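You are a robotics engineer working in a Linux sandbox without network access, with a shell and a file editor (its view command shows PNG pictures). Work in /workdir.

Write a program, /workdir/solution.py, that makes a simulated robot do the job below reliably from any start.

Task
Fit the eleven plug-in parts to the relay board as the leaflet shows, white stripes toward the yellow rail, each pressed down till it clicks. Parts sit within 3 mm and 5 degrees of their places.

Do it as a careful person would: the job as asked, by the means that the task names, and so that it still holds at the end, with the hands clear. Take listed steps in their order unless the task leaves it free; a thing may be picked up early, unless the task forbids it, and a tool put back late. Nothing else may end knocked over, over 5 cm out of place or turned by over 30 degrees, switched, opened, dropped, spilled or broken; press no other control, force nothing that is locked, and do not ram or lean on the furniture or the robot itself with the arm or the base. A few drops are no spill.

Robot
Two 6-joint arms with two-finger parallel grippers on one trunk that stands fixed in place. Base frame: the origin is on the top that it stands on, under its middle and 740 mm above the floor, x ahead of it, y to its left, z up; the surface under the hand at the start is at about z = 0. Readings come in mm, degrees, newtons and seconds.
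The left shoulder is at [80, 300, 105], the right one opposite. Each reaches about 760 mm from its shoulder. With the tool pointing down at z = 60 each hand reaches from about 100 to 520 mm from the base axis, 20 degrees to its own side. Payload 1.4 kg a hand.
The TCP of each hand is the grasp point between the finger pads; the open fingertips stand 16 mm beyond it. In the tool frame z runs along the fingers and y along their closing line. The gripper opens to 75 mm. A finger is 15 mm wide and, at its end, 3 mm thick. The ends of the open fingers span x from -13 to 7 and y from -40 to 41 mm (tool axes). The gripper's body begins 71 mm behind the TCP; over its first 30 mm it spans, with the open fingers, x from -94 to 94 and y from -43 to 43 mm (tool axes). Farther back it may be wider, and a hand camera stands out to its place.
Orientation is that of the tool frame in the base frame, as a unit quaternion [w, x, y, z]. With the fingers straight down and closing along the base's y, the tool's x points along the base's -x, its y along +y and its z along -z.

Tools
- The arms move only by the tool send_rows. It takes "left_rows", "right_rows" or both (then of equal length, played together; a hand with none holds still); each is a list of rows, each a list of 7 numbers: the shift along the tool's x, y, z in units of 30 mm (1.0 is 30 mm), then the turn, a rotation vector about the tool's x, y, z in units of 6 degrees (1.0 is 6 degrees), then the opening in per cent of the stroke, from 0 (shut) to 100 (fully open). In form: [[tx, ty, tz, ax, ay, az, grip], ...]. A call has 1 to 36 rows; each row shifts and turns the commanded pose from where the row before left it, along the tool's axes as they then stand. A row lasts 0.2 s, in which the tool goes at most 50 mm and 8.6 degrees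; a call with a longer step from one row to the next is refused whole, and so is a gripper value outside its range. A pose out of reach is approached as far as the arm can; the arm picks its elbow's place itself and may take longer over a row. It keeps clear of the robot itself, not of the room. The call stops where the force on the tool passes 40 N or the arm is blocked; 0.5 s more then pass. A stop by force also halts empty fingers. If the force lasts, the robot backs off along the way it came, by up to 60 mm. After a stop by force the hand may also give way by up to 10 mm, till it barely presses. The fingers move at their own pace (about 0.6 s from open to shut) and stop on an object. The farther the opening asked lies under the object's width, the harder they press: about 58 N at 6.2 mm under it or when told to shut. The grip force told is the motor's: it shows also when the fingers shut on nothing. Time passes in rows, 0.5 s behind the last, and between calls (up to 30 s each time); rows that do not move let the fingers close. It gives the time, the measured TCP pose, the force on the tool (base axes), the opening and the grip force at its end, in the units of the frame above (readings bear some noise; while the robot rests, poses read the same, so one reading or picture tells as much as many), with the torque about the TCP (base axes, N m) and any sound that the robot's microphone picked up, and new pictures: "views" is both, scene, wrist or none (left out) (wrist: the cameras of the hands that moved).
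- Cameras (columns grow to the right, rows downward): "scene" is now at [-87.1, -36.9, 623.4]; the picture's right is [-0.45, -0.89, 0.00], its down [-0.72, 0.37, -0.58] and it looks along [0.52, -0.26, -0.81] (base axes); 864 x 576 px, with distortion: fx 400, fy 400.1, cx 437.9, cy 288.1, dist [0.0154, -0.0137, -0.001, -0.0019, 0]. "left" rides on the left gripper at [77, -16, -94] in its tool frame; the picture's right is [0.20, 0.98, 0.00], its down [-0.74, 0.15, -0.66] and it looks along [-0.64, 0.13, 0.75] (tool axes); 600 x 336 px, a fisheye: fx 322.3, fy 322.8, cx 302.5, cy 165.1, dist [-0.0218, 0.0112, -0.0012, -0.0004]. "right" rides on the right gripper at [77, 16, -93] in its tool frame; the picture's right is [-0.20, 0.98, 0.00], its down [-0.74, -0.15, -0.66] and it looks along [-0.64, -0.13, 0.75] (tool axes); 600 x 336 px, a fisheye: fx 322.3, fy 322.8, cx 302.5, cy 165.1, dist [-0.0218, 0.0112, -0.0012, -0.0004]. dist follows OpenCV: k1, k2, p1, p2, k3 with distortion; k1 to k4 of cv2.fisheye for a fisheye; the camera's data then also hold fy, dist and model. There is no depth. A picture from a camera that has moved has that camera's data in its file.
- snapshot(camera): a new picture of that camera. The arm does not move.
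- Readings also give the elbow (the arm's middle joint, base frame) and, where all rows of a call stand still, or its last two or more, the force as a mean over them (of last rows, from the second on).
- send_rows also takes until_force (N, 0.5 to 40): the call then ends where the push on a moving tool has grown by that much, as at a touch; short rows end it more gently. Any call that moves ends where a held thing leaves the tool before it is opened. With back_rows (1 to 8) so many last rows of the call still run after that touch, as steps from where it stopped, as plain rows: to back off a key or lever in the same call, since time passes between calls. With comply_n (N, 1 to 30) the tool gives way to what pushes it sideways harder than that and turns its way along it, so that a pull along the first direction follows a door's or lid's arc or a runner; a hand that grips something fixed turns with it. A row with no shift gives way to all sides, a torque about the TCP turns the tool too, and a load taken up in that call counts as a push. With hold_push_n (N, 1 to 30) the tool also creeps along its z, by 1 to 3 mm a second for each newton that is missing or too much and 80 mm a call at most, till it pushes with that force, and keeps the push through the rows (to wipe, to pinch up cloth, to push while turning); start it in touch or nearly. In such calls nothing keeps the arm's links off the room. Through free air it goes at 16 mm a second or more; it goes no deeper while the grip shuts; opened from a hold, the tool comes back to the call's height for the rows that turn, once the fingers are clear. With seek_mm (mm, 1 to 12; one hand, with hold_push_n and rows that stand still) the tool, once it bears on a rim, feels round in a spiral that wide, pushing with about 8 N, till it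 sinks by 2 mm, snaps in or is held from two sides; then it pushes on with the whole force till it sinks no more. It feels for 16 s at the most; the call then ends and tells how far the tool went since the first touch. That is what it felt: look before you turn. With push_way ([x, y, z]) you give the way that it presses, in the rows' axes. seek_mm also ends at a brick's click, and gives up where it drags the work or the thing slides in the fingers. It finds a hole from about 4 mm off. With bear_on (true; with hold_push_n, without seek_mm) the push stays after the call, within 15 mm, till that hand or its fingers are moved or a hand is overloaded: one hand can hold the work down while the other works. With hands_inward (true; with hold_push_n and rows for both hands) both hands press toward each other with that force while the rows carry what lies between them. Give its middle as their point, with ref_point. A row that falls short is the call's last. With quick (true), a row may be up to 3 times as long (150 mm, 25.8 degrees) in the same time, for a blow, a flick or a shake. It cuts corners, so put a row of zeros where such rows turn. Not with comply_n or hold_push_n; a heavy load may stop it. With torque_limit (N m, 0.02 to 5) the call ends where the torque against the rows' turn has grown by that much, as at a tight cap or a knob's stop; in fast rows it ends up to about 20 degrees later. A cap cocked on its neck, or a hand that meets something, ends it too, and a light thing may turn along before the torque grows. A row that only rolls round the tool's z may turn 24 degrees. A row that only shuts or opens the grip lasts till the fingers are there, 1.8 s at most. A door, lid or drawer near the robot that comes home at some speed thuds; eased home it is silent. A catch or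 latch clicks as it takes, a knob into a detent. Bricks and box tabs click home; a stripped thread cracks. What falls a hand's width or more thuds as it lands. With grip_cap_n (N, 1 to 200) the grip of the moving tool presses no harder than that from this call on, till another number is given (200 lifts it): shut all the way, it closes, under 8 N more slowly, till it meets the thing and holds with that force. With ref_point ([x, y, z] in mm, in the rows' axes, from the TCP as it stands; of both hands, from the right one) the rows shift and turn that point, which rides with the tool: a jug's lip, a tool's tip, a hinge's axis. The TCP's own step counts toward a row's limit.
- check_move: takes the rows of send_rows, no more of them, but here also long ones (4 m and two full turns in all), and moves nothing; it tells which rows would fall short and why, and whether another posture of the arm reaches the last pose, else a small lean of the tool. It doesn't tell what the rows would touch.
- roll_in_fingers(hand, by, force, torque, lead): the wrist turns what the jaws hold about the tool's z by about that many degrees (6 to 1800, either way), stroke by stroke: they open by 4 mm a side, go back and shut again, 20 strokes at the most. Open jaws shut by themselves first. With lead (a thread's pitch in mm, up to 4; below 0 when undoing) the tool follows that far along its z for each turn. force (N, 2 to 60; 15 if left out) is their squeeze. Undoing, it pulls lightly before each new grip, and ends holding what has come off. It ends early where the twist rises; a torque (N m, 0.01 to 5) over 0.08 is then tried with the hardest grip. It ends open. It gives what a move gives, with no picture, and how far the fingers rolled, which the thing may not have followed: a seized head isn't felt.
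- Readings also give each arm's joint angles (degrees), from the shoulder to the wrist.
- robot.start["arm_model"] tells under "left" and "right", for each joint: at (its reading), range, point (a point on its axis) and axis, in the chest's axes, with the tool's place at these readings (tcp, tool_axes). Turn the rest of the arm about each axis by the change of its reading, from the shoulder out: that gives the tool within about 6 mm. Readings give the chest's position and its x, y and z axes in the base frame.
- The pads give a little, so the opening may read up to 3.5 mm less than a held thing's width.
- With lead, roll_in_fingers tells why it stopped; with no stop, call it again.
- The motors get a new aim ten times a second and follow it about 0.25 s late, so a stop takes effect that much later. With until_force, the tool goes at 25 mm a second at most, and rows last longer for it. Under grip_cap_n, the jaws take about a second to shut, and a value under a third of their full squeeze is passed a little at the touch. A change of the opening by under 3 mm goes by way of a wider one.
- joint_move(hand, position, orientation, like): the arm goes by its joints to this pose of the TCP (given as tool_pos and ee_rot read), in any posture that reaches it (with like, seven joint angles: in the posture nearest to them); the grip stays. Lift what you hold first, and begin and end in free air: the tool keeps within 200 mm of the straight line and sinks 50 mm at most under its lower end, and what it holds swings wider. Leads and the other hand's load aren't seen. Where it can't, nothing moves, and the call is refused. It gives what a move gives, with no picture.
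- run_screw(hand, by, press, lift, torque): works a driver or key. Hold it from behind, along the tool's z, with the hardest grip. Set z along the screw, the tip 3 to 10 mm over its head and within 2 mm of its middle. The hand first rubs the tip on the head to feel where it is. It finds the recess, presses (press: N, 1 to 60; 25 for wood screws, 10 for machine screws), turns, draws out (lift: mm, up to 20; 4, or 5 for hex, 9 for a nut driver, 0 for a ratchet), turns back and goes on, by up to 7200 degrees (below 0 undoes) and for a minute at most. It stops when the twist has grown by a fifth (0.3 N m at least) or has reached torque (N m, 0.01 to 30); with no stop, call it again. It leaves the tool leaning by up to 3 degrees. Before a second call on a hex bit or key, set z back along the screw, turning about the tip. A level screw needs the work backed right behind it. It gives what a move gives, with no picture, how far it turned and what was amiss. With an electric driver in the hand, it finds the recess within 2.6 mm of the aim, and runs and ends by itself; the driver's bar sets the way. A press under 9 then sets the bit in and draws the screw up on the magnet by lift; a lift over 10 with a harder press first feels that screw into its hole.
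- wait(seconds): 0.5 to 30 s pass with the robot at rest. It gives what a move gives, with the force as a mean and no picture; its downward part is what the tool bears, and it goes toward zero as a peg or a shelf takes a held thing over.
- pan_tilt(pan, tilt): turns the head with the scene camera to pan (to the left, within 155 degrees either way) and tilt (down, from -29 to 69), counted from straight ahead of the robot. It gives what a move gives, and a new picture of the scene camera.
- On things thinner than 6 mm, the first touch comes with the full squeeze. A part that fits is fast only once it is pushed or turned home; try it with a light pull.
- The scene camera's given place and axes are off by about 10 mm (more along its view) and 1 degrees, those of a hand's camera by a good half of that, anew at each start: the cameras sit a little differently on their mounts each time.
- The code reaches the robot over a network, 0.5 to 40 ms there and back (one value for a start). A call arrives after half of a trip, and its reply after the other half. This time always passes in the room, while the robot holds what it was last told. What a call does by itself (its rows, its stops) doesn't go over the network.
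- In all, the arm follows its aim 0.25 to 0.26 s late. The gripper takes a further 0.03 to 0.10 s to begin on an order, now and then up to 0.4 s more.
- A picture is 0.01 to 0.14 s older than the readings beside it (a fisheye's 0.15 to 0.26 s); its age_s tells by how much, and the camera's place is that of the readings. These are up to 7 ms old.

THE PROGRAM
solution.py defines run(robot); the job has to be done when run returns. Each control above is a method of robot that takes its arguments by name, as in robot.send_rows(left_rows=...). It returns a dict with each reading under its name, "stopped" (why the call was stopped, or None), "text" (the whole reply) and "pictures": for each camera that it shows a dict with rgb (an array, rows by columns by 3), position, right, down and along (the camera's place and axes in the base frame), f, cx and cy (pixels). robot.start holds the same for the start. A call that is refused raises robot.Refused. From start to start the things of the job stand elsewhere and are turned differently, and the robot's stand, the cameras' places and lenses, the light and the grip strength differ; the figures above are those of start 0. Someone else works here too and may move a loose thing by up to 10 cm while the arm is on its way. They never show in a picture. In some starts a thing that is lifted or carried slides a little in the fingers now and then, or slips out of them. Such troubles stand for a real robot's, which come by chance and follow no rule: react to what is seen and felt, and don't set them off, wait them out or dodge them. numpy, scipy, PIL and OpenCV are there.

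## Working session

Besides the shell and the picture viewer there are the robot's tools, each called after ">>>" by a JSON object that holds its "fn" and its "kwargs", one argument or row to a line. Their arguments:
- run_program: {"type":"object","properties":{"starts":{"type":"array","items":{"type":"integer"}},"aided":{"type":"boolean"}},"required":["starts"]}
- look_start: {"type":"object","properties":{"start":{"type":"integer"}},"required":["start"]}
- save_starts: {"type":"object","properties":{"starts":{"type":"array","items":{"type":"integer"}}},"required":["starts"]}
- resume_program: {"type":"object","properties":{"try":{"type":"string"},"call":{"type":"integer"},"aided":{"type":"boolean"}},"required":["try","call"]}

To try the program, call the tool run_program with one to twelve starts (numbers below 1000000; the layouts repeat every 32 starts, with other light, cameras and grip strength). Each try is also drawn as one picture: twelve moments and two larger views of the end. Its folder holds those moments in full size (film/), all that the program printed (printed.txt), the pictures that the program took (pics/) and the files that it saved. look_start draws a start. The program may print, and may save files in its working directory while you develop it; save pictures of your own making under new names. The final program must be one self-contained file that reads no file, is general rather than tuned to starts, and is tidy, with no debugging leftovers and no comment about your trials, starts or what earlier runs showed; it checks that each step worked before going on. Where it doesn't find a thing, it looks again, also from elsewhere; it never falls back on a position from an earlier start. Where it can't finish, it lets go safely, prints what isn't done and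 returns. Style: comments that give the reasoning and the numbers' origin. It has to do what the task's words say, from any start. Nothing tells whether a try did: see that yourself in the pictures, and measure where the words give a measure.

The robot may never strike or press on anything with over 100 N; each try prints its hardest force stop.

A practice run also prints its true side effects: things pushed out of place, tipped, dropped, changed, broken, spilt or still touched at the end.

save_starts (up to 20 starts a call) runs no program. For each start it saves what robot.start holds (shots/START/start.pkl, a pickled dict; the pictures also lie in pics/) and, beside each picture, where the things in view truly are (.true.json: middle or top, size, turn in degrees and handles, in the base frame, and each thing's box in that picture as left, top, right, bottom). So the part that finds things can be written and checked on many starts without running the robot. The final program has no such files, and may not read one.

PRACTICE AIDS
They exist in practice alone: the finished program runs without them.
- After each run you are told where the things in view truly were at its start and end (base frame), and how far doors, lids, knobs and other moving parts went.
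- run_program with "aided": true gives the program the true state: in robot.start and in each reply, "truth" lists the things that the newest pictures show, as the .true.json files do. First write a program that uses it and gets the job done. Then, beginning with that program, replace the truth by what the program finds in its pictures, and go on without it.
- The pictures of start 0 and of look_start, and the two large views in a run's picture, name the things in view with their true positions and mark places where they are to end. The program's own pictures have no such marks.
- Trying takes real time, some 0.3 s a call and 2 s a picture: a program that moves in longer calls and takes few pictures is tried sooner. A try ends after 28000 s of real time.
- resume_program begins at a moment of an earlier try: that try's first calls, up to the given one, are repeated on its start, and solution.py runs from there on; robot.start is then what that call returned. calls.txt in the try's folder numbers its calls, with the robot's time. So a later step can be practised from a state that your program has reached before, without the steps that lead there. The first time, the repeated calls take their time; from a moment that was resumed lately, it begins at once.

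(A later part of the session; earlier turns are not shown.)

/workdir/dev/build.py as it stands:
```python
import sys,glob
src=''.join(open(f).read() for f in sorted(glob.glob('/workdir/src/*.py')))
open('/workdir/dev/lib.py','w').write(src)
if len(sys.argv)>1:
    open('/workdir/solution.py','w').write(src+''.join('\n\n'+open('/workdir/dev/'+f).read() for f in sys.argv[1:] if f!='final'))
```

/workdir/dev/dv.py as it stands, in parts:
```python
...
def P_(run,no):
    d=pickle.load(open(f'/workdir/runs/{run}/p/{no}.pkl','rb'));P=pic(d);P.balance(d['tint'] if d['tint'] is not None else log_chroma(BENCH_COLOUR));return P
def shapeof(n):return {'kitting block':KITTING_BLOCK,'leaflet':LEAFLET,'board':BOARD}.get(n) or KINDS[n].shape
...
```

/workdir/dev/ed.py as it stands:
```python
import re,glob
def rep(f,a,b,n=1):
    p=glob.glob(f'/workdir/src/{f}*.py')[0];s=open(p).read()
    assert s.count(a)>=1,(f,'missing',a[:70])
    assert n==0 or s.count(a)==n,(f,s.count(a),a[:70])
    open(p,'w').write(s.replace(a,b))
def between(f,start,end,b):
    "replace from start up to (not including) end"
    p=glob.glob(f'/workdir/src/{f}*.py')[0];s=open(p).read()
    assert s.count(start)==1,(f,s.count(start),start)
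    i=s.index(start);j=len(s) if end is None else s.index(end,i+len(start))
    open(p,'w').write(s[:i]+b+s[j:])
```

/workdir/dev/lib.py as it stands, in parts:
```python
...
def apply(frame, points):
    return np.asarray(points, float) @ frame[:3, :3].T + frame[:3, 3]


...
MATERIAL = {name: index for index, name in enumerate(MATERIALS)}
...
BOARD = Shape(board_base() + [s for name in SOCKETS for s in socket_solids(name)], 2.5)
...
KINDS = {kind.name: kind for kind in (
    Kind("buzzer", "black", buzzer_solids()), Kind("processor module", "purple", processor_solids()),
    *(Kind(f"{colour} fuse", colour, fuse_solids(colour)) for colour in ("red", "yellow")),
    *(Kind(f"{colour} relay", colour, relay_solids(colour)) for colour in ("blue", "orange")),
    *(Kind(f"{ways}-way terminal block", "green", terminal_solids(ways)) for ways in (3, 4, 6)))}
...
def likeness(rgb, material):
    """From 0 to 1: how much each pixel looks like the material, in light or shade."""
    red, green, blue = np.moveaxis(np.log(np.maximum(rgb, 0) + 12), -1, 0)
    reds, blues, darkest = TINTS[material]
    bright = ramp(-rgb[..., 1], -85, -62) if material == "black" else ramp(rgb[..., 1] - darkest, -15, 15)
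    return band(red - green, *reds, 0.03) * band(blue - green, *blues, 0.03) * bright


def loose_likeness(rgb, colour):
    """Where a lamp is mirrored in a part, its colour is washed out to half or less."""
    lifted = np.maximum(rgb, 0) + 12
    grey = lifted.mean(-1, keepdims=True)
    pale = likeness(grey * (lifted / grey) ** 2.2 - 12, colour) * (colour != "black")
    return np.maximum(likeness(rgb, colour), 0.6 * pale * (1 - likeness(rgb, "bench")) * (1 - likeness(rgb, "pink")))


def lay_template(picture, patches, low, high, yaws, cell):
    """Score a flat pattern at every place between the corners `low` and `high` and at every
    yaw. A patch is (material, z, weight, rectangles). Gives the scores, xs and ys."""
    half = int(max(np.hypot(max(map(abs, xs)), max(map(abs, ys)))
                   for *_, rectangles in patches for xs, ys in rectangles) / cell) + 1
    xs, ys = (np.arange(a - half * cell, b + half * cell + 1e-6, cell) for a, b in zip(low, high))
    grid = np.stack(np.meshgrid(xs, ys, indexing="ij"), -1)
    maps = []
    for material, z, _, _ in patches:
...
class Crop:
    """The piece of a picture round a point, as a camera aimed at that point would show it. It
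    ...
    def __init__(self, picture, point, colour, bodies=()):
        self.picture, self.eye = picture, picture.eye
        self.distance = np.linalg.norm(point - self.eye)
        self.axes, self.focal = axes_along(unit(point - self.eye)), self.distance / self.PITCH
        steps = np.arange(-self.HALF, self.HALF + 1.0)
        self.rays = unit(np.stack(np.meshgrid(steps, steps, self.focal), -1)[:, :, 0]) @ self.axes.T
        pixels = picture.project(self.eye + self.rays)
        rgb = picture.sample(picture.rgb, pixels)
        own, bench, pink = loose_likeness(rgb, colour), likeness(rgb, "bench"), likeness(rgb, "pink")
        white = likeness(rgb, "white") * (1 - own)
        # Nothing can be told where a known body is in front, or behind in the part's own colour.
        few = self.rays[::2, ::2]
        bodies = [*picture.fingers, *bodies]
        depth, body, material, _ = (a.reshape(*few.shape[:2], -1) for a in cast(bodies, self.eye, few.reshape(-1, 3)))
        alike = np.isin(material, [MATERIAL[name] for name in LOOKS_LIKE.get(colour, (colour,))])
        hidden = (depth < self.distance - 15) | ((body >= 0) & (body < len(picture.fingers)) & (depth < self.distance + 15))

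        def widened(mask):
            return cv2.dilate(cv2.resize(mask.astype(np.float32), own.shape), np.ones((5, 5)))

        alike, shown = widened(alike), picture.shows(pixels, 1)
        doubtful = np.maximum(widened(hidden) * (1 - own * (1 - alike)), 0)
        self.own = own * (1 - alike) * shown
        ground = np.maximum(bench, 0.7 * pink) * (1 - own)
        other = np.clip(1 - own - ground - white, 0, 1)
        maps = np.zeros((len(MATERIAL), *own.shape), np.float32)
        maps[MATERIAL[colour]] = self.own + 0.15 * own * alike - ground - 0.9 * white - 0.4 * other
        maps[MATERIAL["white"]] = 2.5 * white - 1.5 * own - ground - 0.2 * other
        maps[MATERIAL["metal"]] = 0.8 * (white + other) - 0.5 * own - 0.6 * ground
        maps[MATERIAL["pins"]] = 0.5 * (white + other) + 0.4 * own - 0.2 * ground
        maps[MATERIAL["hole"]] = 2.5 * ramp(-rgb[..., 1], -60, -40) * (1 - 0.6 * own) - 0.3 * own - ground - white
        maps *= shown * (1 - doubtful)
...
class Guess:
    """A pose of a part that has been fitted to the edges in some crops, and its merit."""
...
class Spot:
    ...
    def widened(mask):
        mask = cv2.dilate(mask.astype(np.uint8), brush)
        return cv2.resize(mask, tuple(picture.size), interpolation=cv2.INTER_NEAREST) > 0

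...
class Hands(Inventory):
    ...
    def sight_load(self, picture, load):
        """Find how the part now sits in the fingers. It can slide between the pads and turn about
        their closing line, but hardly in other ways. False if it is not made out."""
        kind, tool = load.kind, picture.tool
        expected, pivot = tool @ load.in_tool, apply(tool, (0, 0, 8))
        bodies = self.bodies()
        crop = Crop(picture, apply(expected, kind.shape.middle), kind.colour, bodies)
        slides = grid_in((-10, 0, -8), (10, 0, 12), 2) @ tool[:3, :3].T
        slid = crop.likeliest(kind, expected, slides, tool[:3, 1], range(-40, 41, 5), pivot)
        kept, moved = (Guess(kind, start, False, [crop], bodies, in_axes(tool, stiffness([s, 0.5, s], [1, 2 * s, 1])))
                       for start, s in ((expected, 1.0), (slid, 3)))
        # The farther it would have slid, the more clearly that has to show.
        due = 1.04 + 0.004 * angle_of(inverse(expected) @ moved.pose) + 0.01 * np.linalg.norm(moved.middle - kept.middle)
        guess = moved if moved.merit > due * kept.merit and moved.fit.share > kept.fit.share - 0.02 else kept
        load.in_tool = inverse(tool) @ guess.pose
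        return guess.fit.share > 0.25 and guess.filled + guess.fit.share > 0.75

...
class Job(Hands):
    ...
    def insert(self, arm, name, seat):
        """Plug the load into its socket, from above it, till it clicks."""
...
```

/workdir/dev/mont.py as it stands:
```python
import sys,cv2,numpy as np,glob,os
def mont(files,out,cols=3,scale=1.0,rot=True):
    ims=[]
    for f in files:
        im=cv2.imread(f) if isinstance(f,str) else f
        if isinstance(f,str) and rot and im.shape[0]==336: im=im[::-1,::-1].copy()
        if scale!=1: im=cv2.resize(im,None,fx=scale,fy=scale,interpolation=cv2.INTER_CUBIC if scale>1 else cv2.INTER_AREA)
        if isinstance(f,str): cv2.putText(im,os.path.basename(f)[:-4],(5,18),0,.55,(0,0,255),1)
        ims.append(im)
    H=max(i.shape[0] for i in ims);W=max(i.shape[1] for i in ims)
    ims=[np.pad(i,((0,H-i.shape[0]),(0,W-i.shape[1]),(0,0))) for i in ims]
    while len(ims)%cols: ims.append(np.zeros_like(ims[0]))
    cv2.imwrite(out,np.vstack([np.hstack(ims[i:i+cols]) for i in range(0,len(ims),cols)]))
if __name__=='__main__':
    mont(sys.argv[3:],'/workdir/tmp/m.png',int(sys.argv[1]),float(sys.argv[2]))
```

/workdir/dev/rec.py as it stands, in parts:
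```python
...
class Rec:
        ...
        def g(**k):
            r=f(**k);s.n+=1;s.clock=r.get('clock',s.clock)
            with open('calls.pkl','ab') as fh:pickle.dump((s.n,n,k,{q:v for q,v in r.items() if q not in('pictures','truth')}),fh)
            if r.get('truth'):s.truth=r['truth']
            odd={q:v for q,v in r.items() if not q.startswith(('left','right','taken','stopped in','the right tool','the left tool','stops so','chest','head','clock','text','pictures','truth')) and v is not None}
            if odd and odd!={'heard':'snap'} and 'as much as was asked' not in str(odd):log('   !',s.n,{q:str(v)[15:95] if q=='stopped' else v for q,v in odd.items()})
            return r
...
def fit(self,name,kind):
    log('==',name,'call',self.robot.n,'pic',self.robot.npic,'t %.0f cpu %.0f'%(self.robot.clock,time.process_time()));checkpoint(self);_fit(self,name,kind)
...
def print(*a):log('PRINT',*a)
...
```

```bash
cd /workdir; export OMP_NUM_THREADS=1 OPENBLAS_NUM_THREADS=1; cat > tmp/e.py <<'E'
import sys;sys.path.insert(0,'dev')
from ed import *
between('50','def loose_likeness','def lay_template','''def loose_likeness(rgb, colour, on_block=0.0):
    """Where a lamp is mirrored in a part, its colour is washed out to half or less. Red then
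    looks like the kitting blocks' pink, which tells nothing where a block is behind it."""
    lifted = np.maximum(rgb, 0) + 12
    grey, pink = lifted.mean(-1, keepdims=True), likeness(rgb, "pink")
    pale = np.maximum(likeness(grey * (lifted / grey) ** 2.2 - 12, colour) * (colour != "black"), pink * (colour == "red"))
    return np.maximum(likeness(rgb, colour), 0.6 * pale * (1 - likeness(rgb, "bench")) * (1 - on_block * pink))


''')
rep('52','''        own, bench, pink = loose_likeness(rgb, colour), likeness(rgb, "bench"), likeness(rgb, "pink")
        white = likeness(rgb, "white") * (1 - own)
''','')
rep('52','''        def widened(mask):
            return cv2.dilate(cv2.resize(mask.astype(np.float32), own.shape), np.ones((5, 5)))

''','''        def widened(mask, by=5):
            return cv2.dilate(cv2.resize(mask.astype(np.float32), rgb.shape[:2]), np.ones((by, by)))

        on_block = widened(material == MATERIAL["pink"], 25)
        own, bench, pink = loose_likeness(rgb, colour, on_block), likeness(rgb, "bench"), likeness(rgb, "pink")
        white = likeness(rgb, "white") * (1 - own)
''')
rep('52','ground = np.maximum(bench, 0.7 * pink) * (1 - own)','ground = np.maximum(bench, 0.7 * pink * on_block) * (1 - own)')
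rep('78','return guess.fit.share > 0.25 and guess.filled + guess.fit.share > 0.75','return guess.filled + 1.5 * guess.fit.share > 0.65')
E
python3 tmp/e.py; python3 dev/build.py rec.py; python3 - <<'E'
import sys;sys.path.insert(0,'/workdir/dev')
from dv import *
for no in (66,69,70,77,84,87,88):
    P=P_('016_start26',no);k=KINDS['red fuse']
    Ts=[T for n,T in P.things if n=='red fuse'];bodies=[(shapeof(n),T) for n,T in P.things if n!='red fuse']+[(BOARD,P.board)]
    if not Ts:continue
    c=Crop(P,apply(Ts[0],k.shape.middle),'red',bodies);g=Guess(k,Ts[0],True,[c],bodies);print(no,g.filled,g.fit.share)
E
cat tmp/plans.txt
```

```text
66 0.8821143 0.7886105215219275
69 0.8591977 0.6479772361578571
70 0.4855099 0.6681218187827505
77 0.52094066 0.7069382299661717
84 0.91679233 0.6949795557294156
87 0.9331626 0.6905757699511871
88 0.9282741 0.796078137781678
0 F2:rough3.8/300(r356,t88,4s)
1
2 X2:NONE(r708,t0,2s)
3 K4:rough2.4/300(r686,t0,4s)
4
5
6 F1:rough3.4/600(r350,t94,6s) F2:rough4.3/292(r464,t88,5s)
```

```bash
cd /workdir; cat tmp/plans.txt; ps aux | grep plans | head; wc -l src/*
```

```text
0 F2:rough3.8/300(r356,t88,4s)
1
2 X2:NONE(r708,t0,2s)
3 K4:rough2.4/300(r686,t0,4s)
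4
5
6 F1:rough3.4/600(r350,t94,6s) F2:rough4.3/292(r464,t88,5s)
7 X1:rough3.6/429(r184,t0,11s)
8 F2:rough3.7/135(r598,t88,3s)
9
10 U1:rough7.0/4(r733,t0,2s)
11 X3:rough2.1/600(r186,t0,14s)
12 F2:rough3.0/300(r405,t107,4s)
13
14 F2:rough3.2/300(r274,t88,3s)
15 F2:NONE(r711,t88,1s) X2:rough2.1/300(r599,t0,4s)
16 F1:rough1.8/600(r197,t88,7s) K4:rough4.8/41(r736,t90,2s)
17
18 U1:rough7.1/2(r745,t0,3s) F2:rough3.8/83(r589,t88,3s) X2:NONE(r733,t0,2s) X3:rough1.4/600(r220,t90,8s)
19 K4:rough6.9/1(r717,t0,2s) X1:rough2.8/300(r682,t0,1s)
20 BZ1:rough1.8/600(r299,t90,11s) F2:rough5.4/2(r609,t88,2s)
21 U1:rough1.8/300(r586,t0,6s) F1:rough3.8/482(r329,t86,6s) F2:NONE(r756,t88,1s) X2:rough3.0/300(r515,t90,5s)
22 U1:rough7.3/1(r716,t0,3s) F2:rough3.2/300(r532,t88,3s)
23 F2:rough2.6/300(r240,t108,6s)
24 F1:rough4.4/41(r225,t88,7s) F2:rough3.5/218(r544,t88,4s)
25 U1:rough9.3/1(r719,t0,4s) F2:rough4.7/22(r613,t88,4s)
26 X2:rough1.6/300(r405,t90,10s)
27 F2:rough2.8/300(r517,t88,5s) K4:rough4.9/39(r727,t0,3s)
28 F1:rough3.2/381(r150,t88,9s)
29 K4:NONE(r744,t0,2s)
30 F2:NONE(r731,t88,2s) K1:rough1.8/600(r432,t90,22s)
31 U1:rough3.8/162(r675,t0,5s) F2:rough2.9/300(r485,t123,4s)
agent     6308  0.0  0.0   4320  2648 ?        S    00:00   0:00 grep plans
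   204 src/10_geometry.py
    71 src/20_models.py
   122 src/22_parts.py
   220 src/30_picture.py
   263 src/40_arm.py
   138 src/44_survey.py
   200 src/46_room.py
   134 src/50_find.py
   185 src/52_locate.py
    59 src/54_spot.py
   280 src/60_cell.py
   196 src/64_inventory.py
   118 src/70_grasp.py
    97 src/72_rough.py
    65 src/74_plan.py
   192 src/78_hands.py
   250 src/82_job.py
  2794 total
```

```bash
cd /workdir; cat src/10* src/22* src/40*
```

```text
import collections
import copy
import functools
import heapq
import itertools

import cv2
import numpy as np
from scipy.linalg import block_diag
from scipy.spatial import ConvexHull, KDTree
from scipy.spatial.transform import Rotation

UP = np.array([0.0, 0.0, 1.0])


# ------------------------------------------------------------------------------ poses
# Lengths are in mm. A pose is a 4 x 4 matrix; angles are in degrees unless said otherwise.

def turn(rotvec):
    """Rotation matrix of a rotation vector in radians."""
    return cv2.Rodrigues(np.asarray(rotvec, float))[0]


def rotvec_of(rotation):
    return Rotation.from_matrix(rotation).as_rotvec()


def angle_of(rotation):
    return np.degrees(np.arccos(np.clip((np.trace(rotation[:3, :3]) - 1) / 2, -1, 1)))


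def about_x(angle):
    return turn([np.radians(angle), 0, 0])


def about_y(angle):
    return turn([0, np.radians(angle), 0])


def about_z(angle):
    return turn([0, 0, np.radians(angle)])


def pose(rotation=np.eye(3), position=(0, 0, 0)):
    result = np.eye(4)
    result[:3, :3] = rotation
    result[:3, 3] = position
    return result


def inverse(frame):
    return pose(frame[:3, :3].T, -frame[:3, :3].T @ frame[:3, 3])


def apply(frame, points):
    return np.asarray(points, float) @ frame[:3, :3].T + frame[:3, 3]


def shifted(frame, shift):
    return pose(frame[:3, :3], frame[:3, 3] + shift)


def twisted(frame, twist, pivot):
    """The frame shifted by twist[:3] and turned about the pivot by twist[3:] (radians)."""
    rotation = turn(twist[3:])
    return pose(rotation, pivot - rotation @ pivot + twist[:3]) @ frame


def twist_between(start, end, pivot):
    """The twist for which twisted(start, twist, pivot) is end."""
    motion = end @ inverse(start)
    return np.r_[apply(motion, pivot) - pivot, rotvec_of(motion[:3, :3])]


def unit(vectors):
    vectors = np.asarray(vectors, float)
    return vectors / (np.linalg.norm(vectors, axis=-1, keepdims=True) + 1e-12)


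def heading_of(vector):
    return np.degrees(np.arctan2(vector[1], vector[0]))


def wrapped(angle):
    return (angle + 180) % 360 - 180


def stiffness(shift, angle):
    """Information matrix of a twist, from its standard deviations in mm and degrees."""
    return np.diag(np.r_[np.ones(3) * shift, np.radians(np.ones(3) * angle)] ** -2.0)


# ----------------------------------------------------------------------------- shapes
# Colours of surfaces that face up, in pictures balanced so that the bench has BENCH_COLOUR.

BENCH_COLOUR = np.array([116.0, 134.0, 142.0])
MATERIALS = dict(
    bench=BENCH_COLOUR, pcb=(32, 100, 55), rail=(210, 170, 45), steel=(155, 152, 140),
    black=(40, 38, 38), beige=(195, 170, 140), header=(48, 118, 60), hole=(15, 15, 15),
    white=(220, 214, 200), orange=(220, 122, 45), blue=(80, 148, 208), red=(200, 42, 36),
    yellow=(220, 180, 32), purple=(110, 52, 135), green=(60, 148, 82), finger=(54, 53, 52),
    pink=(210, 148, 148), metal=(150, 148, 140), paper=(215, 210, 198), pins=(120, 125, 110))
MATERIAL = {name: index for index, name in enumerate(MATERIALS)}
COLOURS = np.array(list(MATERIALS.values()), float)


def box(material, xs, ys, zs):
    return material, np.array(list(itertools.product(xs, ys, zs)), float)


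def span(middle, half):
    return middle - half, middle + half


def cylinder(material, x, y, radius, zs, sides=12):
    angles = (np.arange(sides) + 0.5) * 2 * np.pi / sides
    return material, np.array([[x + radius * np.cos(a), y + radius * np.sin(a), z]
                               for a in angles for z in zs])


class Shape:
    """A union of convex solids, each given as (material, corner points)."""

    def __init__(self, solids, spacing=2.0):
        self.solids = solids
        self.corners = np.vstack([points for _, points in solids])
        planes, lines, count = [], [], 0
        for _, points in solids:
            facets = ConvexHull(points).equations
            repeated = np.tril(np.abs(facets[:, None] - facets).max(2) < 1e-4, -1).any(1)
            planes.append(facets[~repeated])
            touches = (np.abs(points @ planes[-1][:, :3].T + planes[-1][:, 3]) < 1e-4) * 1
            lines.append(count + np.argwhere(np.tril(touches @ touches.T >= 2, -1)))
            count += len(points)
        sizes = [len(faces) for faces in planes]
        self.planes = np.vstack(planes)
        self.first = np.cumsum([0] + sizes[:-1])
        self.faces = self.first[:, None] + np.minimum(np.arange(max(sizes)),
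                                                      np.array(sizes)[:, None] - 1)
        self.material = np.repeat([MATERIAL[name] for name, _ in solids], sizes)
        self.middles = np.array([(p.max(0) + p.min(0)) / 2 for _, p in solids])
        self.radii = np.array([np.linalg.norm(p - middle, axis=1).max() + 0.1
                               for (_, p), middle in zip(solids, self.middles)])
        self.low, self.high = self.corners.min(0), self.corners.max(0)
        self.middle = (self.low + self.high) / 2
        self.hull = self.corners[ConvexHull(self.corners).vertices]
        self._sample_edges(np.vstack(lines), spacing)

    def _sample_edges(self, lines, spacing):
        """Points along the edges; long edges get them up to three times as far apart."""
        lengths = np.linalg.norm(self.corners[lines[:, 1]] - self.corners[lines[:, 0]], axis=1)
        counts = (lengths / np.clip(lengths / 25, spacing, 3 * spacing)).astype(int)
        counts = np.where(lengths < 1.2, 0, np.maximum(counts, 1))
        ends = np.repeat(lines, counts, axis=0)
        share = np.concatenate([(np.arange(n) + 0.5) / max(n, 1) for n in counts])[:, None]
        points = self.corners[ends[:, 0]] * (1 - share) + self.corners[ends[:, 1]] * share
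        outside = self.distance(points) > -1e-3
        self.edge_ends, self.edge_share = ends[outside], share[outside]
        self.edge_points = points[outside]
        self.edge_ways = unit(self.corners[ends[:, 1]] - self.corners[ends[:, 0]])[outside]

    def distance(self, points):
        """Distance of points from the shape (a lower bound); negative inside."""
        heights = self.planes[:, :3] @ points.T + self.planes[:, 3:]
        return heights[self.faces].max(1).min(0)

    def cast(self, origin, rays):
        """Depth and face of the first hit of each ray; inf and -1 where it misses."""
        depth, face = np.full(len(rays), np.inf), np.full(len(rays), -1)
        toward = self.middles - origin
        ray, solid = np.nonzero(np.maximum(rays @ toward.T, 0) ** 2
                                > (toward ** 2).sum(1) - self.radii ** 2)
        if len(ray):
            heights = self.planes[:, :3] @ origin + self.planes[:, 3]
            planes = self.faces[solid]
            slope = np.einsum("ijk,ik->ij", self.planes[planes, :3], rays[ray]) + 1e-12
            reach = -heights[planes] / slope
            entries = np.where(slope < 0, reach, -np.inf)
            entry = entries.max(1)
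            hits = np.flatnonzero((entry > 0) & (entry < np.where(slope > 0, reach, np.inf).min(1)))
            hits = hits[np.argsort(-entry[hits])]
            depth[ray[hits]] = entry[hits]
            face[ray[hits]] = planes[hits, entries[hits].argmax(1)]
        return depth, face


def cast(bodies, origin, rays):
    """Depth, body index, material and normal of what the rays meet among (shape, pose) pairs."""
    depth, body = np.full(len(rays), 1e5), np.full(len(rays), -1)
    material, normal = np.full(len(rays), MATERIAL["bench"]), np.tile(UP, (len(rays), 1))
    for index, (shape, frame) in enumerate(bodies):
        rotation = frame[:3, :3]
        reach, face = shape.cast((origin - frame[:3, 3]) @ rotation, rays @ rotation)
        nearer = np.flatnonzero(reach < depth)
        depth[nearer], body[nearer] = reach[nearer], index
        material[nearer] = shape.material[face[nearer]]
        normal[nearer] = shape.planes[face[nearer], :3] @ rotation.T
    return depth, body, material, normal


def shaded(material, normal):
    """Expected colour: the light comes from above, upright faces get about 0.62 of it."""
    return COLOURS[material] * (0.62 + 0.38 * np.clip(normal[:, 2:], -0.3, 1))


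# Part frame: origin under the middle of the pins' ends, z up, the white stripe toward -y.
# The first solid of each part is its body, whose underside comes to rest in the socket.

def stripe(half, ys, z):
    return box("white", span(0, half), ys, (z - 0.5, z + 0.1))


def relay_solids(colour):
    return ([box(colour, span(0, 10.3), span(0, 13.5), (6.5, 38)), stripe(9.1, (-12.2, -7), 38)]
            + [box("metal", span(x, 2), span(y, 0.4), (0, 9)) for x, y, _ in SLOTS["K"]])


def fuse_solids(colour):
    return ([box(colour, span(0, 14.4), span(0, 3.85), (6.5, 24.8)),
             box(colour, span(0, 15), span(0, 4.7), (24.8, 28))]
            + [box("metal", span(x, 4.1), span(0, 0.4), (0, 9)) for x, _, _ in SLOTS["F"]])


def processor_solids():
    return ([box("purple", span(0, 20), span(0, 12.2), (6.75, 23.4)), stripe(18.1, (-12, -7.4), 23.4),
             box("metal", span(0, 12), (-5.4, 9.5), (22.4, 26))]
            + [box("pins", span(x, half - 0.6), span(y, 0.4), (0, 7)) for x, y, half in SLOTS["U"]])


def buzzer_solids():
    return ([box("black", span(0, 10.3), span(0, 14), (7, 18.35)), stripe(9.15, (-12.9, -8.1), 18.35),
             cylinder("black", 0, 3.2, 9.86, (17.35, 31), 20)]
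            + [box("metal", span(x, 1.3), span(y, 0.4), (0, 7)) for x, y, _ in SLOTS["B"]])


def terminal_solids(ways):
    half = 2.5 * ways
    solids = [box("green", span(0, half), span(0, 7.1), (9.9, 26)), stripe(half - 0.6, (-6.8, -2.55), 26),
              box("green", span(0, half), (-3.4, 5), (0, 9.9)), box("green", span(0, 1.1), (5, 6.75), (0, 9.9))]
    for x in 5 * np.arange(ways) - 2.5 * (ways - 1):
        solids += [box("hole", span(x, 1.5), (-7.2, -6), (12.5, 18.5)),
                   cylinder("pins", x, 2.8, 1.9, (25, 26.1), 6)]
    return solids


def spread_directions(count):
    heights = 1 - (2 * np.arange(count) + 1) / count
    angles = np.arange(count) * np.pi * (3 - 5 ** 0.5)
    rings = np.sqrt(1 - heights ** 2)
    return np.c_[rings * np.cos(angles), rings * np.sin(angles), heights]


def axes_along(direction):
    """Some right-handed axes whose z is the given unit vector."""
    x = unit(np.cross([0.12, 0.99, 0.07], direction))
    return np.array([x, np.cross(direction, x), direction]).T


SIGHT_LINES = spread_directions(300)


# The ways in which a box can lie flat: on its foot, on its four sides, on its top.
LYING = np.array([np.eye(3), about_x(90), about_x(-90), about_y(90), about_y(-90), about_x(180)])


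def turn_between(start, end):
    return Rotation.align_vectors([end], [start])[0].as_matrix()


class Kind:
    """A kind of part. A fuse has no stripe and fits either way round."""

    def __init__(self, name, colour, solids):
        self.name, self.colour, self.shape = name, colour, Shape(solids, 1.5)
        self.striped = any(material == "white" for material, _ in solids)

    def lying(self):
        """LYING for this part, each on the largest face of its hull that is nearly level then."""
        hull = ConvexHull(self.shape.hull)
        a, b, c = hull.points[hull.simplices.T]
        normals, areas = hull.equations[:, :3], np.linalg.norm(np.cross(b - a, c - a), axis=1)
        areas = (normals @ normals.T > 0.9999) @ areas
        return np.array([turn_between(way @ normals[np.argmax(areas * (normals @ way[2] < -0.99))], -UP) @ way
                         for way in LYING])

    def aspects(self):
        """Along each of SIGHT_LINES: 400 evenly spread points that show, taken from the part's
        middle, their materials, and the area that they cover together (mm2)."""
        shape, distance = self.shape, 170
        spread = (np.arange(1, 801)[:, None] * [0.7548777, 0.5698403]) % 1
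        points, materials, areas = [], [], []
        for line in SIGHT_LINES:
            axes, eye = axes_along(line), shape.middle - distance * line
            local = (shape.corners - eye) @ axes
            flat = local[:, :2] / local[:, 2:]
            rays = unit(np.c_[flat.min(0) + spread * np.ptp(flat, axis=0), np.ones(800)]) @ axes.T
            depth, face = shape.cast(eye, rays)
            hits = np.resize(np.flatnonzero(face >= 0), 400)
            points.append(eye + rays[hits] * depth[hits, None] - shape.middle)
            materials.append(shape.material[face[hits]])
            areas.append((face >= 0).mean() * np.ptp(flat, axis=0).prod() * distance ** 2)
        return np.array(points, np.float32), np.array(materials), np.array(areas)


KINDS = {kind.name: kind for kind in (
    Kind("buzzer", "black", buzzer_solids()), Kind("processor module", "purple", processor_solids()),
    *(Kind(f"{colour} fuse", colour, fuse_solids(colour)) for colour in ("red", "yellow")),
    *(Kind(f"{colour} relay", colour, relay_solids(colour)) for colour in ("blue", "orange")),
    *(Kind(f"{ways}-way terminal block", "green", terminal_solids(ways)) for ways in (3, 4, 6)))}
# The leaflet's steps 2 to 5, in its order (step 1 shows the bare board).
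STEPS = [{"BZ1": "buzzer", "U1": "processor module"},
         {"F1": "red fuse", "F2": "yellow fuse"},
         {"K1": "blue relay", "K2": "orange relay", "K3": "orange relay", "K4": "blue relay"},
         {"X1": "3-way terminal block", "X2": "6-way terminal block", "X3": "4-way terminal block"}]


def seat_of(name, kind):
    """A part's pose on the board when it is home in the named socket, and the height of the
    socket's rim in the part's frame."""
    x, y, _, _, rim, _ = SOCKETS[name]
    underside = kind.shape.solids[0][1][:, 2].min()
    # A terminal block sits on the rim, and its plug is 0.8 mm off its middle.
    place = (x, y - 0.8, PCB_TOP + rim - underside) if name[0] == "X" else (x, y, SOCKET_FLOOR - underside)
    return pose(position=place), PCB_TOP + rim - place[2]

# ---------------------------------------------------------------------------- the arms
# A posture is six angles: heading, shoulder, elbow, wrist pitch, wrist yaw (0 is straight)
# and roll. The lengths are those of robot.start["arm_model"], the same for both arms.

BASES = {"left": np.array([60.0, 300.0, 0.0]), "right": np.array([60.0, -300.0, 0.0])}
SHOULDER_OUT, SHOULDER_UP = 20.4, 104.7
UPPER_ARM, FOREARM, CROOK, WRIST_LINK = 264.0, 251.9, 13.77, 73.65
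WRIST_TO_TCP = np.array([44.0, 0.0, 166.4])
# The joints' ranges. The elbow keeps 15 degrees (4.5 mm of reach) from straight, where the
# force reckoned from the motors runs wild and would stop the arm.
JOINT_LOW = np.array([-148.0, -88.0, CROOK + 15, -88.0, -88.0, -118.0])
JOINT_HIGH = np.array([148.0, 118.0, 175.0, 88.0, 88.0, 118.0])
STROKE = 75.0
# The motors act as springs of this many N m per radian (measured against a seated part).
JOINT_SPRINGS = np.array([80, 80, 80, 10, 10, 10])
# How far a joint truly stands from its reading: an offset (degrees), a give under gravity
# (degrees per N m) and a play (degrees). These are measured values for this type of arm, and
# their spreads; the offsets have to be found anew each time.
USUAL_ERRORS = np.array([[0] * 6, [0, 0.02, 0, 0.35, 0, 0], [-0.11, 0, 0, -0.04, -0.06, -0.08]])
ERROR_SPREADS = np.array([[2.5] * 6, [1e-3, 0.05, 0.1, 0.2, 0.25, 1e-3], [0.05] * 6])
# The hand cameras as drawn: place, and the picture's right and line of sight, in tool axes.
MOUNTS = {"left": ((77.45, -16.2, -93.8), (0.2026, 0.9793, -0.0004), (-0.6432, 0.1334, 0.754)),
          "right": ((77.42, 16.09, -93.74), (-0.2029, 0.9792, 0.0), (-0.643, -0.1332, 0.7542))}
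# Raised (the left) and turned aside (the right), an arm leaves the bench free for the other
# and for the head to see.
PARKED = {"left": np.array([-10, -20, 65, 15, 0, 0.0]), "right": np.array([-105, -5, 95, 60, 0, 0.0])}


def drawn_mount(hand):
    place, right, along = MOUNTS[hand]
    axes = np.array([right, np.cross(along, right), along]).T
    return pose(Rotation.from_matrix(axes).as_matrix(), place)


def arm_plane(heading):
    """Outward and leftward unit vectors for headings in radians, given as a column."""
    zero = np.zeros_like(heading)
    return (np.concatenate([np.cos(heading), np.sin(heading), zero], -1),
            np.concatenate([-np.sin(heading), np.cos(heading), zero], -1))


def chain(hand, postures):
    """Tool poses, a point on each joint's axis, and these axes, for any array of postures."""
    heading, shoulder, elbow, pitch, yaw, roll = np.moveaxis(np.radians(postures)[..., None], -2, 0)
    out, left = arm_plane(heading)

    def way(lean):
        return out * np.sin(lean) + UP * np.cos(lean)

    lean = shoulder + elbow + pitch
    links = [BASES[hand] + 0 * out, SHOULDER_OUT * out + SHOULDER_UP * UP, UPPER_ARM * way(shoulder),
             FOREARM * way(shoulder + elbow - np.radians(CROOK)), WRIST_LINK * way(lean), 0 * out]
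    joints = np.cumsum(np.stack(links, -2), -2)
    across, z = way(lean + np.pi / 2), way(lean) * np.cos(yaw) - left * np.sin(yaw)
    x = across * np.cos(roll) + np.cross(z, across) * np.sin(roll)
    tools = np.tile(np.eye(4), (*x.shape[:-1], 1, 1))
    tools[..., :3, :3] = np.stack([x, np.cross(z, x), z], -1)
    tools[..., :3, 3] = joints[..., 5, :] + tools[..., :3, :3] @ WRIST_TO_TCP
    return tools, joints, np.stack([UP + 0 * out, left, left, left, across, z], -2)


def solve_chain(hand, tools):
    """The postures that give these tool poses; out of reach the elbow comes out below its range."""
    x, z = tools[..., :3, 0], tools[..., :3, 2]
    wrist = tools[..., :3, 3] - tools[..., :3, :3] @ WRIST_TO_TCP - BASES[hand]
    heading = np.arctan2(wrist[..., 1], wrist[..., 0])
    out, left = arm_plane(heading[..., None])
    yaw = np.arcsin(np.clip(-(z * left).sum(-1), -1, 1))
    lean = np.arctan2((z * out).sum(-1), z[..., 2]) % (2 * np.pi)
    across = out * np.cos(lean)[..., None] - UP * np.sin(lean)[..., None]
    roll = np.arctan2((x * np.cross(z, across)).sum(-1), (x * across).sum(-1))
    far = (wrist * out).sum(-1) - SHOULDER_OUT - WRIST_LINK * np.sin(lean)
    high = wrist[..., 2] - SHOULDER_UP - WRIST_LINK * np.cos(lean)
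    cosine = (far ** 2 + high ** 2 - UPPER_ARM ** 2 - FOREARM ** 2) / (2 * UPPER_ARM * FOREARM)
    bend = np.arccos(np.clip(cosine, -1, 1))
    shoulder = np.arctan2(far, high) - np.arctan2(FOREARM * np.sin(bend),
                                                  UPPER_ARM + FOREARM * np.cos(bend))
    elbow = bend + np.radians(CROOK) - np.maximum(cosine - 1, 0)
    return np.degrees(np.stack([heading, shoulder, elbow, lean - shoulder - elbow, yaw, roll], -1))


def gravity_torques(hand, postures):
    """Rough joint torques in N m, from masses of 1.3, 1, 0.5 and 0.9 kg along the arm."""
    tools, joints, axes = chain(hand, postures)
    gripper = joints[..., 5, :] + 56 * tools[..., :3, 2]
    torques = np.zeros(np.shape(postures))
    for place, mass, carried_by in ((joints[..., 2, :], 1.3, 2), (joints[..., 3, :], 1.0, 3),
                                    (joints[..., 4, :], 0.5, 4), (gripper, 0.9, 6)):
        moments = np.cross(place[..., None, :] - joints, -0.00981 * mass * UP)
        torques[..., :carried_by] += (moments * axes).sum(-1)[..., :carried_by]
    return torques


class Arm:
    """One arm. Its methods take and give true poses over a level bench: the readings corrected
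    by `errors`, and by `stand`, which is how the robot stands against the bench."""

    ROW_SHIFT, ROW_TURN = 40.0, 7.5     # under the 50 mm and 8.6 degrees that a row may have

    def __init__(self, robot, hand):
        self.robot, self.hand = robot, hand
        self.errors, self.stand = USUAL_ERRORS, np.eye(4)
        self.play, self.read, self.strained, self.refusals = np.zeros(6), None, None, []
        self.take(robot.start)
        # The rows move the commanded pose, which the soft arm only follows.
        self.aim = self.reading
        self.opening, self.parked, self.load, self.sounds = STROKE, False, None, ""

    def take(self, reply):
        """Note a reply's readings. The TCP is told more finely than the angles, so it trims them."""
        mirror = -1 if self.hand == "left" else 1
        read = np.delete(reply[self.hand + "_joint angles"], 2) - [0, 0, 0, 0, 90, 0]
        read *= [mirror, 1, 1, 1, mirror, mirror]
        tool, joints, axes = chain(self.hand, read)
        levers = np.radians(np.cross(axes, tool[:3, 3] - joints)).T
        miss = reply[self.hand + "_tool_pos"] - tool[:3, 3]
        read += levers.T @ np.linalg.solve(levers @ levers.T + 4 * np.eye(3), miss)
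        if self.read is not None:
            self.play = np.clip(self.play + (read - self.read) / 0.15, -1, 1)
        self.read, self.reading, self.reply = read, chain(self.hand, read)[0], reply
        self.width = reply[self.hand + "_width"]
        self.force = np.array(reply[self.hand + "_ft_force"])

    def causes(self, read):
        """What each row of `errors` is multiplied by at these readings."""
        ones = np.ones(np.shape(read))
        return np.stack([ones, gravity_torques(self.hand, read), ones * self.play], -2)

    def chain(self, postures):
        tools, joints, axes = chain(self.hand, postures)
        return self.stand @ tools, apply(self.stand, joints), axes @ self.stand[:3, :3].T

    def postures_for(self, tools):
        return solve_chain(self.hand, inverse(self.stand) @ tools)

    def readings_for(self, postures):
        rough = postures - self.errors[0]
        return postures - (self.errors * self.causes(rough)).sum(-2)

    @property
    def base(self):
        return apply(self.stand, BASES[self.hand])

    @property
    def posture(self):
        return self.read + (self.errors * self.causes(self.read)).sum(0)

    @property
    def tool(self):
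        return self.chain(self.posture)[0]

    def spare(self, postures):
        """Degrees that are left to the nearest end of a joint's range."""
        read = postures - self.errors[0]
        return np.minimum(read - JOINT_LOW, JOINT_HIGH - read).min(-1)

    def send(self, postures, opening=None, rest=0, anew=False, **options):
        """One row to each posture, then `rest` still rows. True if all of them were played. The
        command keeps its lead over the arm, unless it starts `anew` from where the arm is."""
        if self.strained is not None:
            self.relax()
        self.opening = self.opening if opening is None else float(np.clip(opening, 0, STROKE))
        return self.play_rows([self.posture, *postures], rest, anew, **options)

    def play_rows(self, postures, rest, anew=False, **options):
        tools = list(chain(self.hand, self.readings_for(np.array(postures)))[0])
        if anew:
            lead = twist_between(tools[0], self.aim, tools[0][:3, 3])
            count = int(max(np.linalg.norm(lead[:3]) / self.ROW_SHIFT,
                            np.degrees(np.linalg.norm(lead[3:])) / self.ROW_TURN)) + 1
            tools[:0] = [twisted(tools[0], share * lead, tools[0][:3, 3])
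                         for share in np.arange(count, 0, -1) / count]
        steps = [inverse(before) @ after for before, after in zip(tools, tools[1:])] + [np.eye(4)] * rest
        for first in range(0, len(steps), 36):
            rows = [[*step[:3, 3] / 30, *np.degrees(rotvec_of(step[:3, :3])) / 6, 100 * self.opening / STROKE]
                    for step in steps[first:first + 36]]
            self.take(self.robot.send_rows(**{self.hand + "_rows": np.array(rows).tolist()}, **options))
            self.sounds += " " + self.reply.get("heard", "")
            self.aim = functools.reduce(np.matmul, steps[first:first + 36], self.aim)
            shortfall = [text for key, text in self.reply.items() if "out of reach" in key]
            if "would meet" in str(shortfall):
                self.note_refusal(np.array(postures))
            if self.reply["stopped"] or shortfall:
                self.aim = self.reading
                return False
        return True

    def note_refusal(self, postures):
        """The robot would not go on through these postures, as it came too near to itself."""
        ahead = postures[min(np.linalg.norm(postures - self.posture, axis=1).argmin() + 1, len(postures) - 1)]
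        self.refusals.append((ahead, max(own_gaps(self, ahead[None], self.width)[0], 0) + 4))

    def bear(self, tools, forces, point=(0, 0, 0), rest=1):
        """Press with these forces, a row or more each, at a point of the tool held in these poses:
        each joint is sent past its place by as much as makes its spring give the torque."""
        postures = self.postures_for(np.array(tools))
        aims = postures + self.strain(postures, np.array(forces), point)
        aims = np.clip(aims, JOINT_LOW + self.errors[0], JOINT_HIGH + self.errors[0])
        stations = [self.posture if self.strained is None else self.strained, *aims]
        done = self.play_rows(stations[:1] + self.through(stations), rest)
        self.strained = aims[-1] if done else None
        return done

    def strain(self, postures, forces, point=(0, 0, 0)):
        """The degrees by which the joints' springs are wound up when they give these forces."""
        tools, joints, axes = self.chain(postures)
        levers = np.cross(axes, (tools @ [*point, 1])[..., None, :3] - joints) / 1000
        return np.degrees((levers * forces[..., None, :]).sum(-1) / JOINT_SPRINGS)

    def relax(self):
        """Take the command back to where the arm is, so that it presses no more."""
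        self.strained = None
        self.play_rows([self.posture], 0, anew=True)

    def through(self, stations):
        return [posture for a, b in zip(stations, stations[1:])
                for posture in self.paced(lambda s, a=a, b=b: a + s * (b - a))]

    def paced(self, path, longest=ROW_SHIFT):
        """The fewest postures along path(0..1) whose steps each fit into a row."""
        for count in itertools.count(1):
            postures = path(np.linspace(0, 1, count + 1)[:, None])
            tools = chain(self.hand, postures)[0]
            shifts = np.linalg.norm(np.diff(tools[:, :3, 3], axis=0), axis=1)
            cosines = ((tools[1:, :3, :3] * tools[:-1, :3, :3]).sum((1, 2)) - 1) / 2
            if shifts.max() <= longest and cosines.min() >= np.cos(np.radians(self.ROW_TURN)):
                return list(postures[1:])

    def swing(self, stations, **options):
        """Go by the joints through these postures."""
        arrived = self.send(self.through([self.posture, *stations]), anew=True, **options)
        # On average the arm ends at its command, which shows where that truly is.
        pivot = self.aim[:3, 3]
        self.aim = twisted(self.aim, 0.25 * twist_between(self.aim, self.reading, pivot), pivot)
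        return arrived

    def come_to_rest(self):
        """A hand's picture is up to 0.26 s older than the readings, and a long swing sways on."""
        for _ in range(4):
            before = self.reading
            self.take(self.robot.wait(seconds=0.5))
            if np.linalg.norm((self.reading - before)[:3, 3]) < 3:
                break

    def slide(self, target, longest=ROW_SHIFT, **options):
        """Go to a tool pose in a straight line."""
        start = self.tool
        twist = twist_between(start, target, start[:3, 3])

        def line(shares):
            tools = np.array([twisted(start, share * twist, start[:3, 3]) for share in shares])
            return self.postures_for(tools)

        return self.send(self.paced(line, longest), **options)

    def settle(self, target, within):
        """The soft joints stop a little short; add what is missing till it is small."""
        for _ in range(4):
            miss = twist_between(self.tool, target, target[:3, 3])
            if np.linalg.norm(miss * [1, 1, 1, 50, 50, 50]) < within:
                break
            self.slide(target, rest=1)
```

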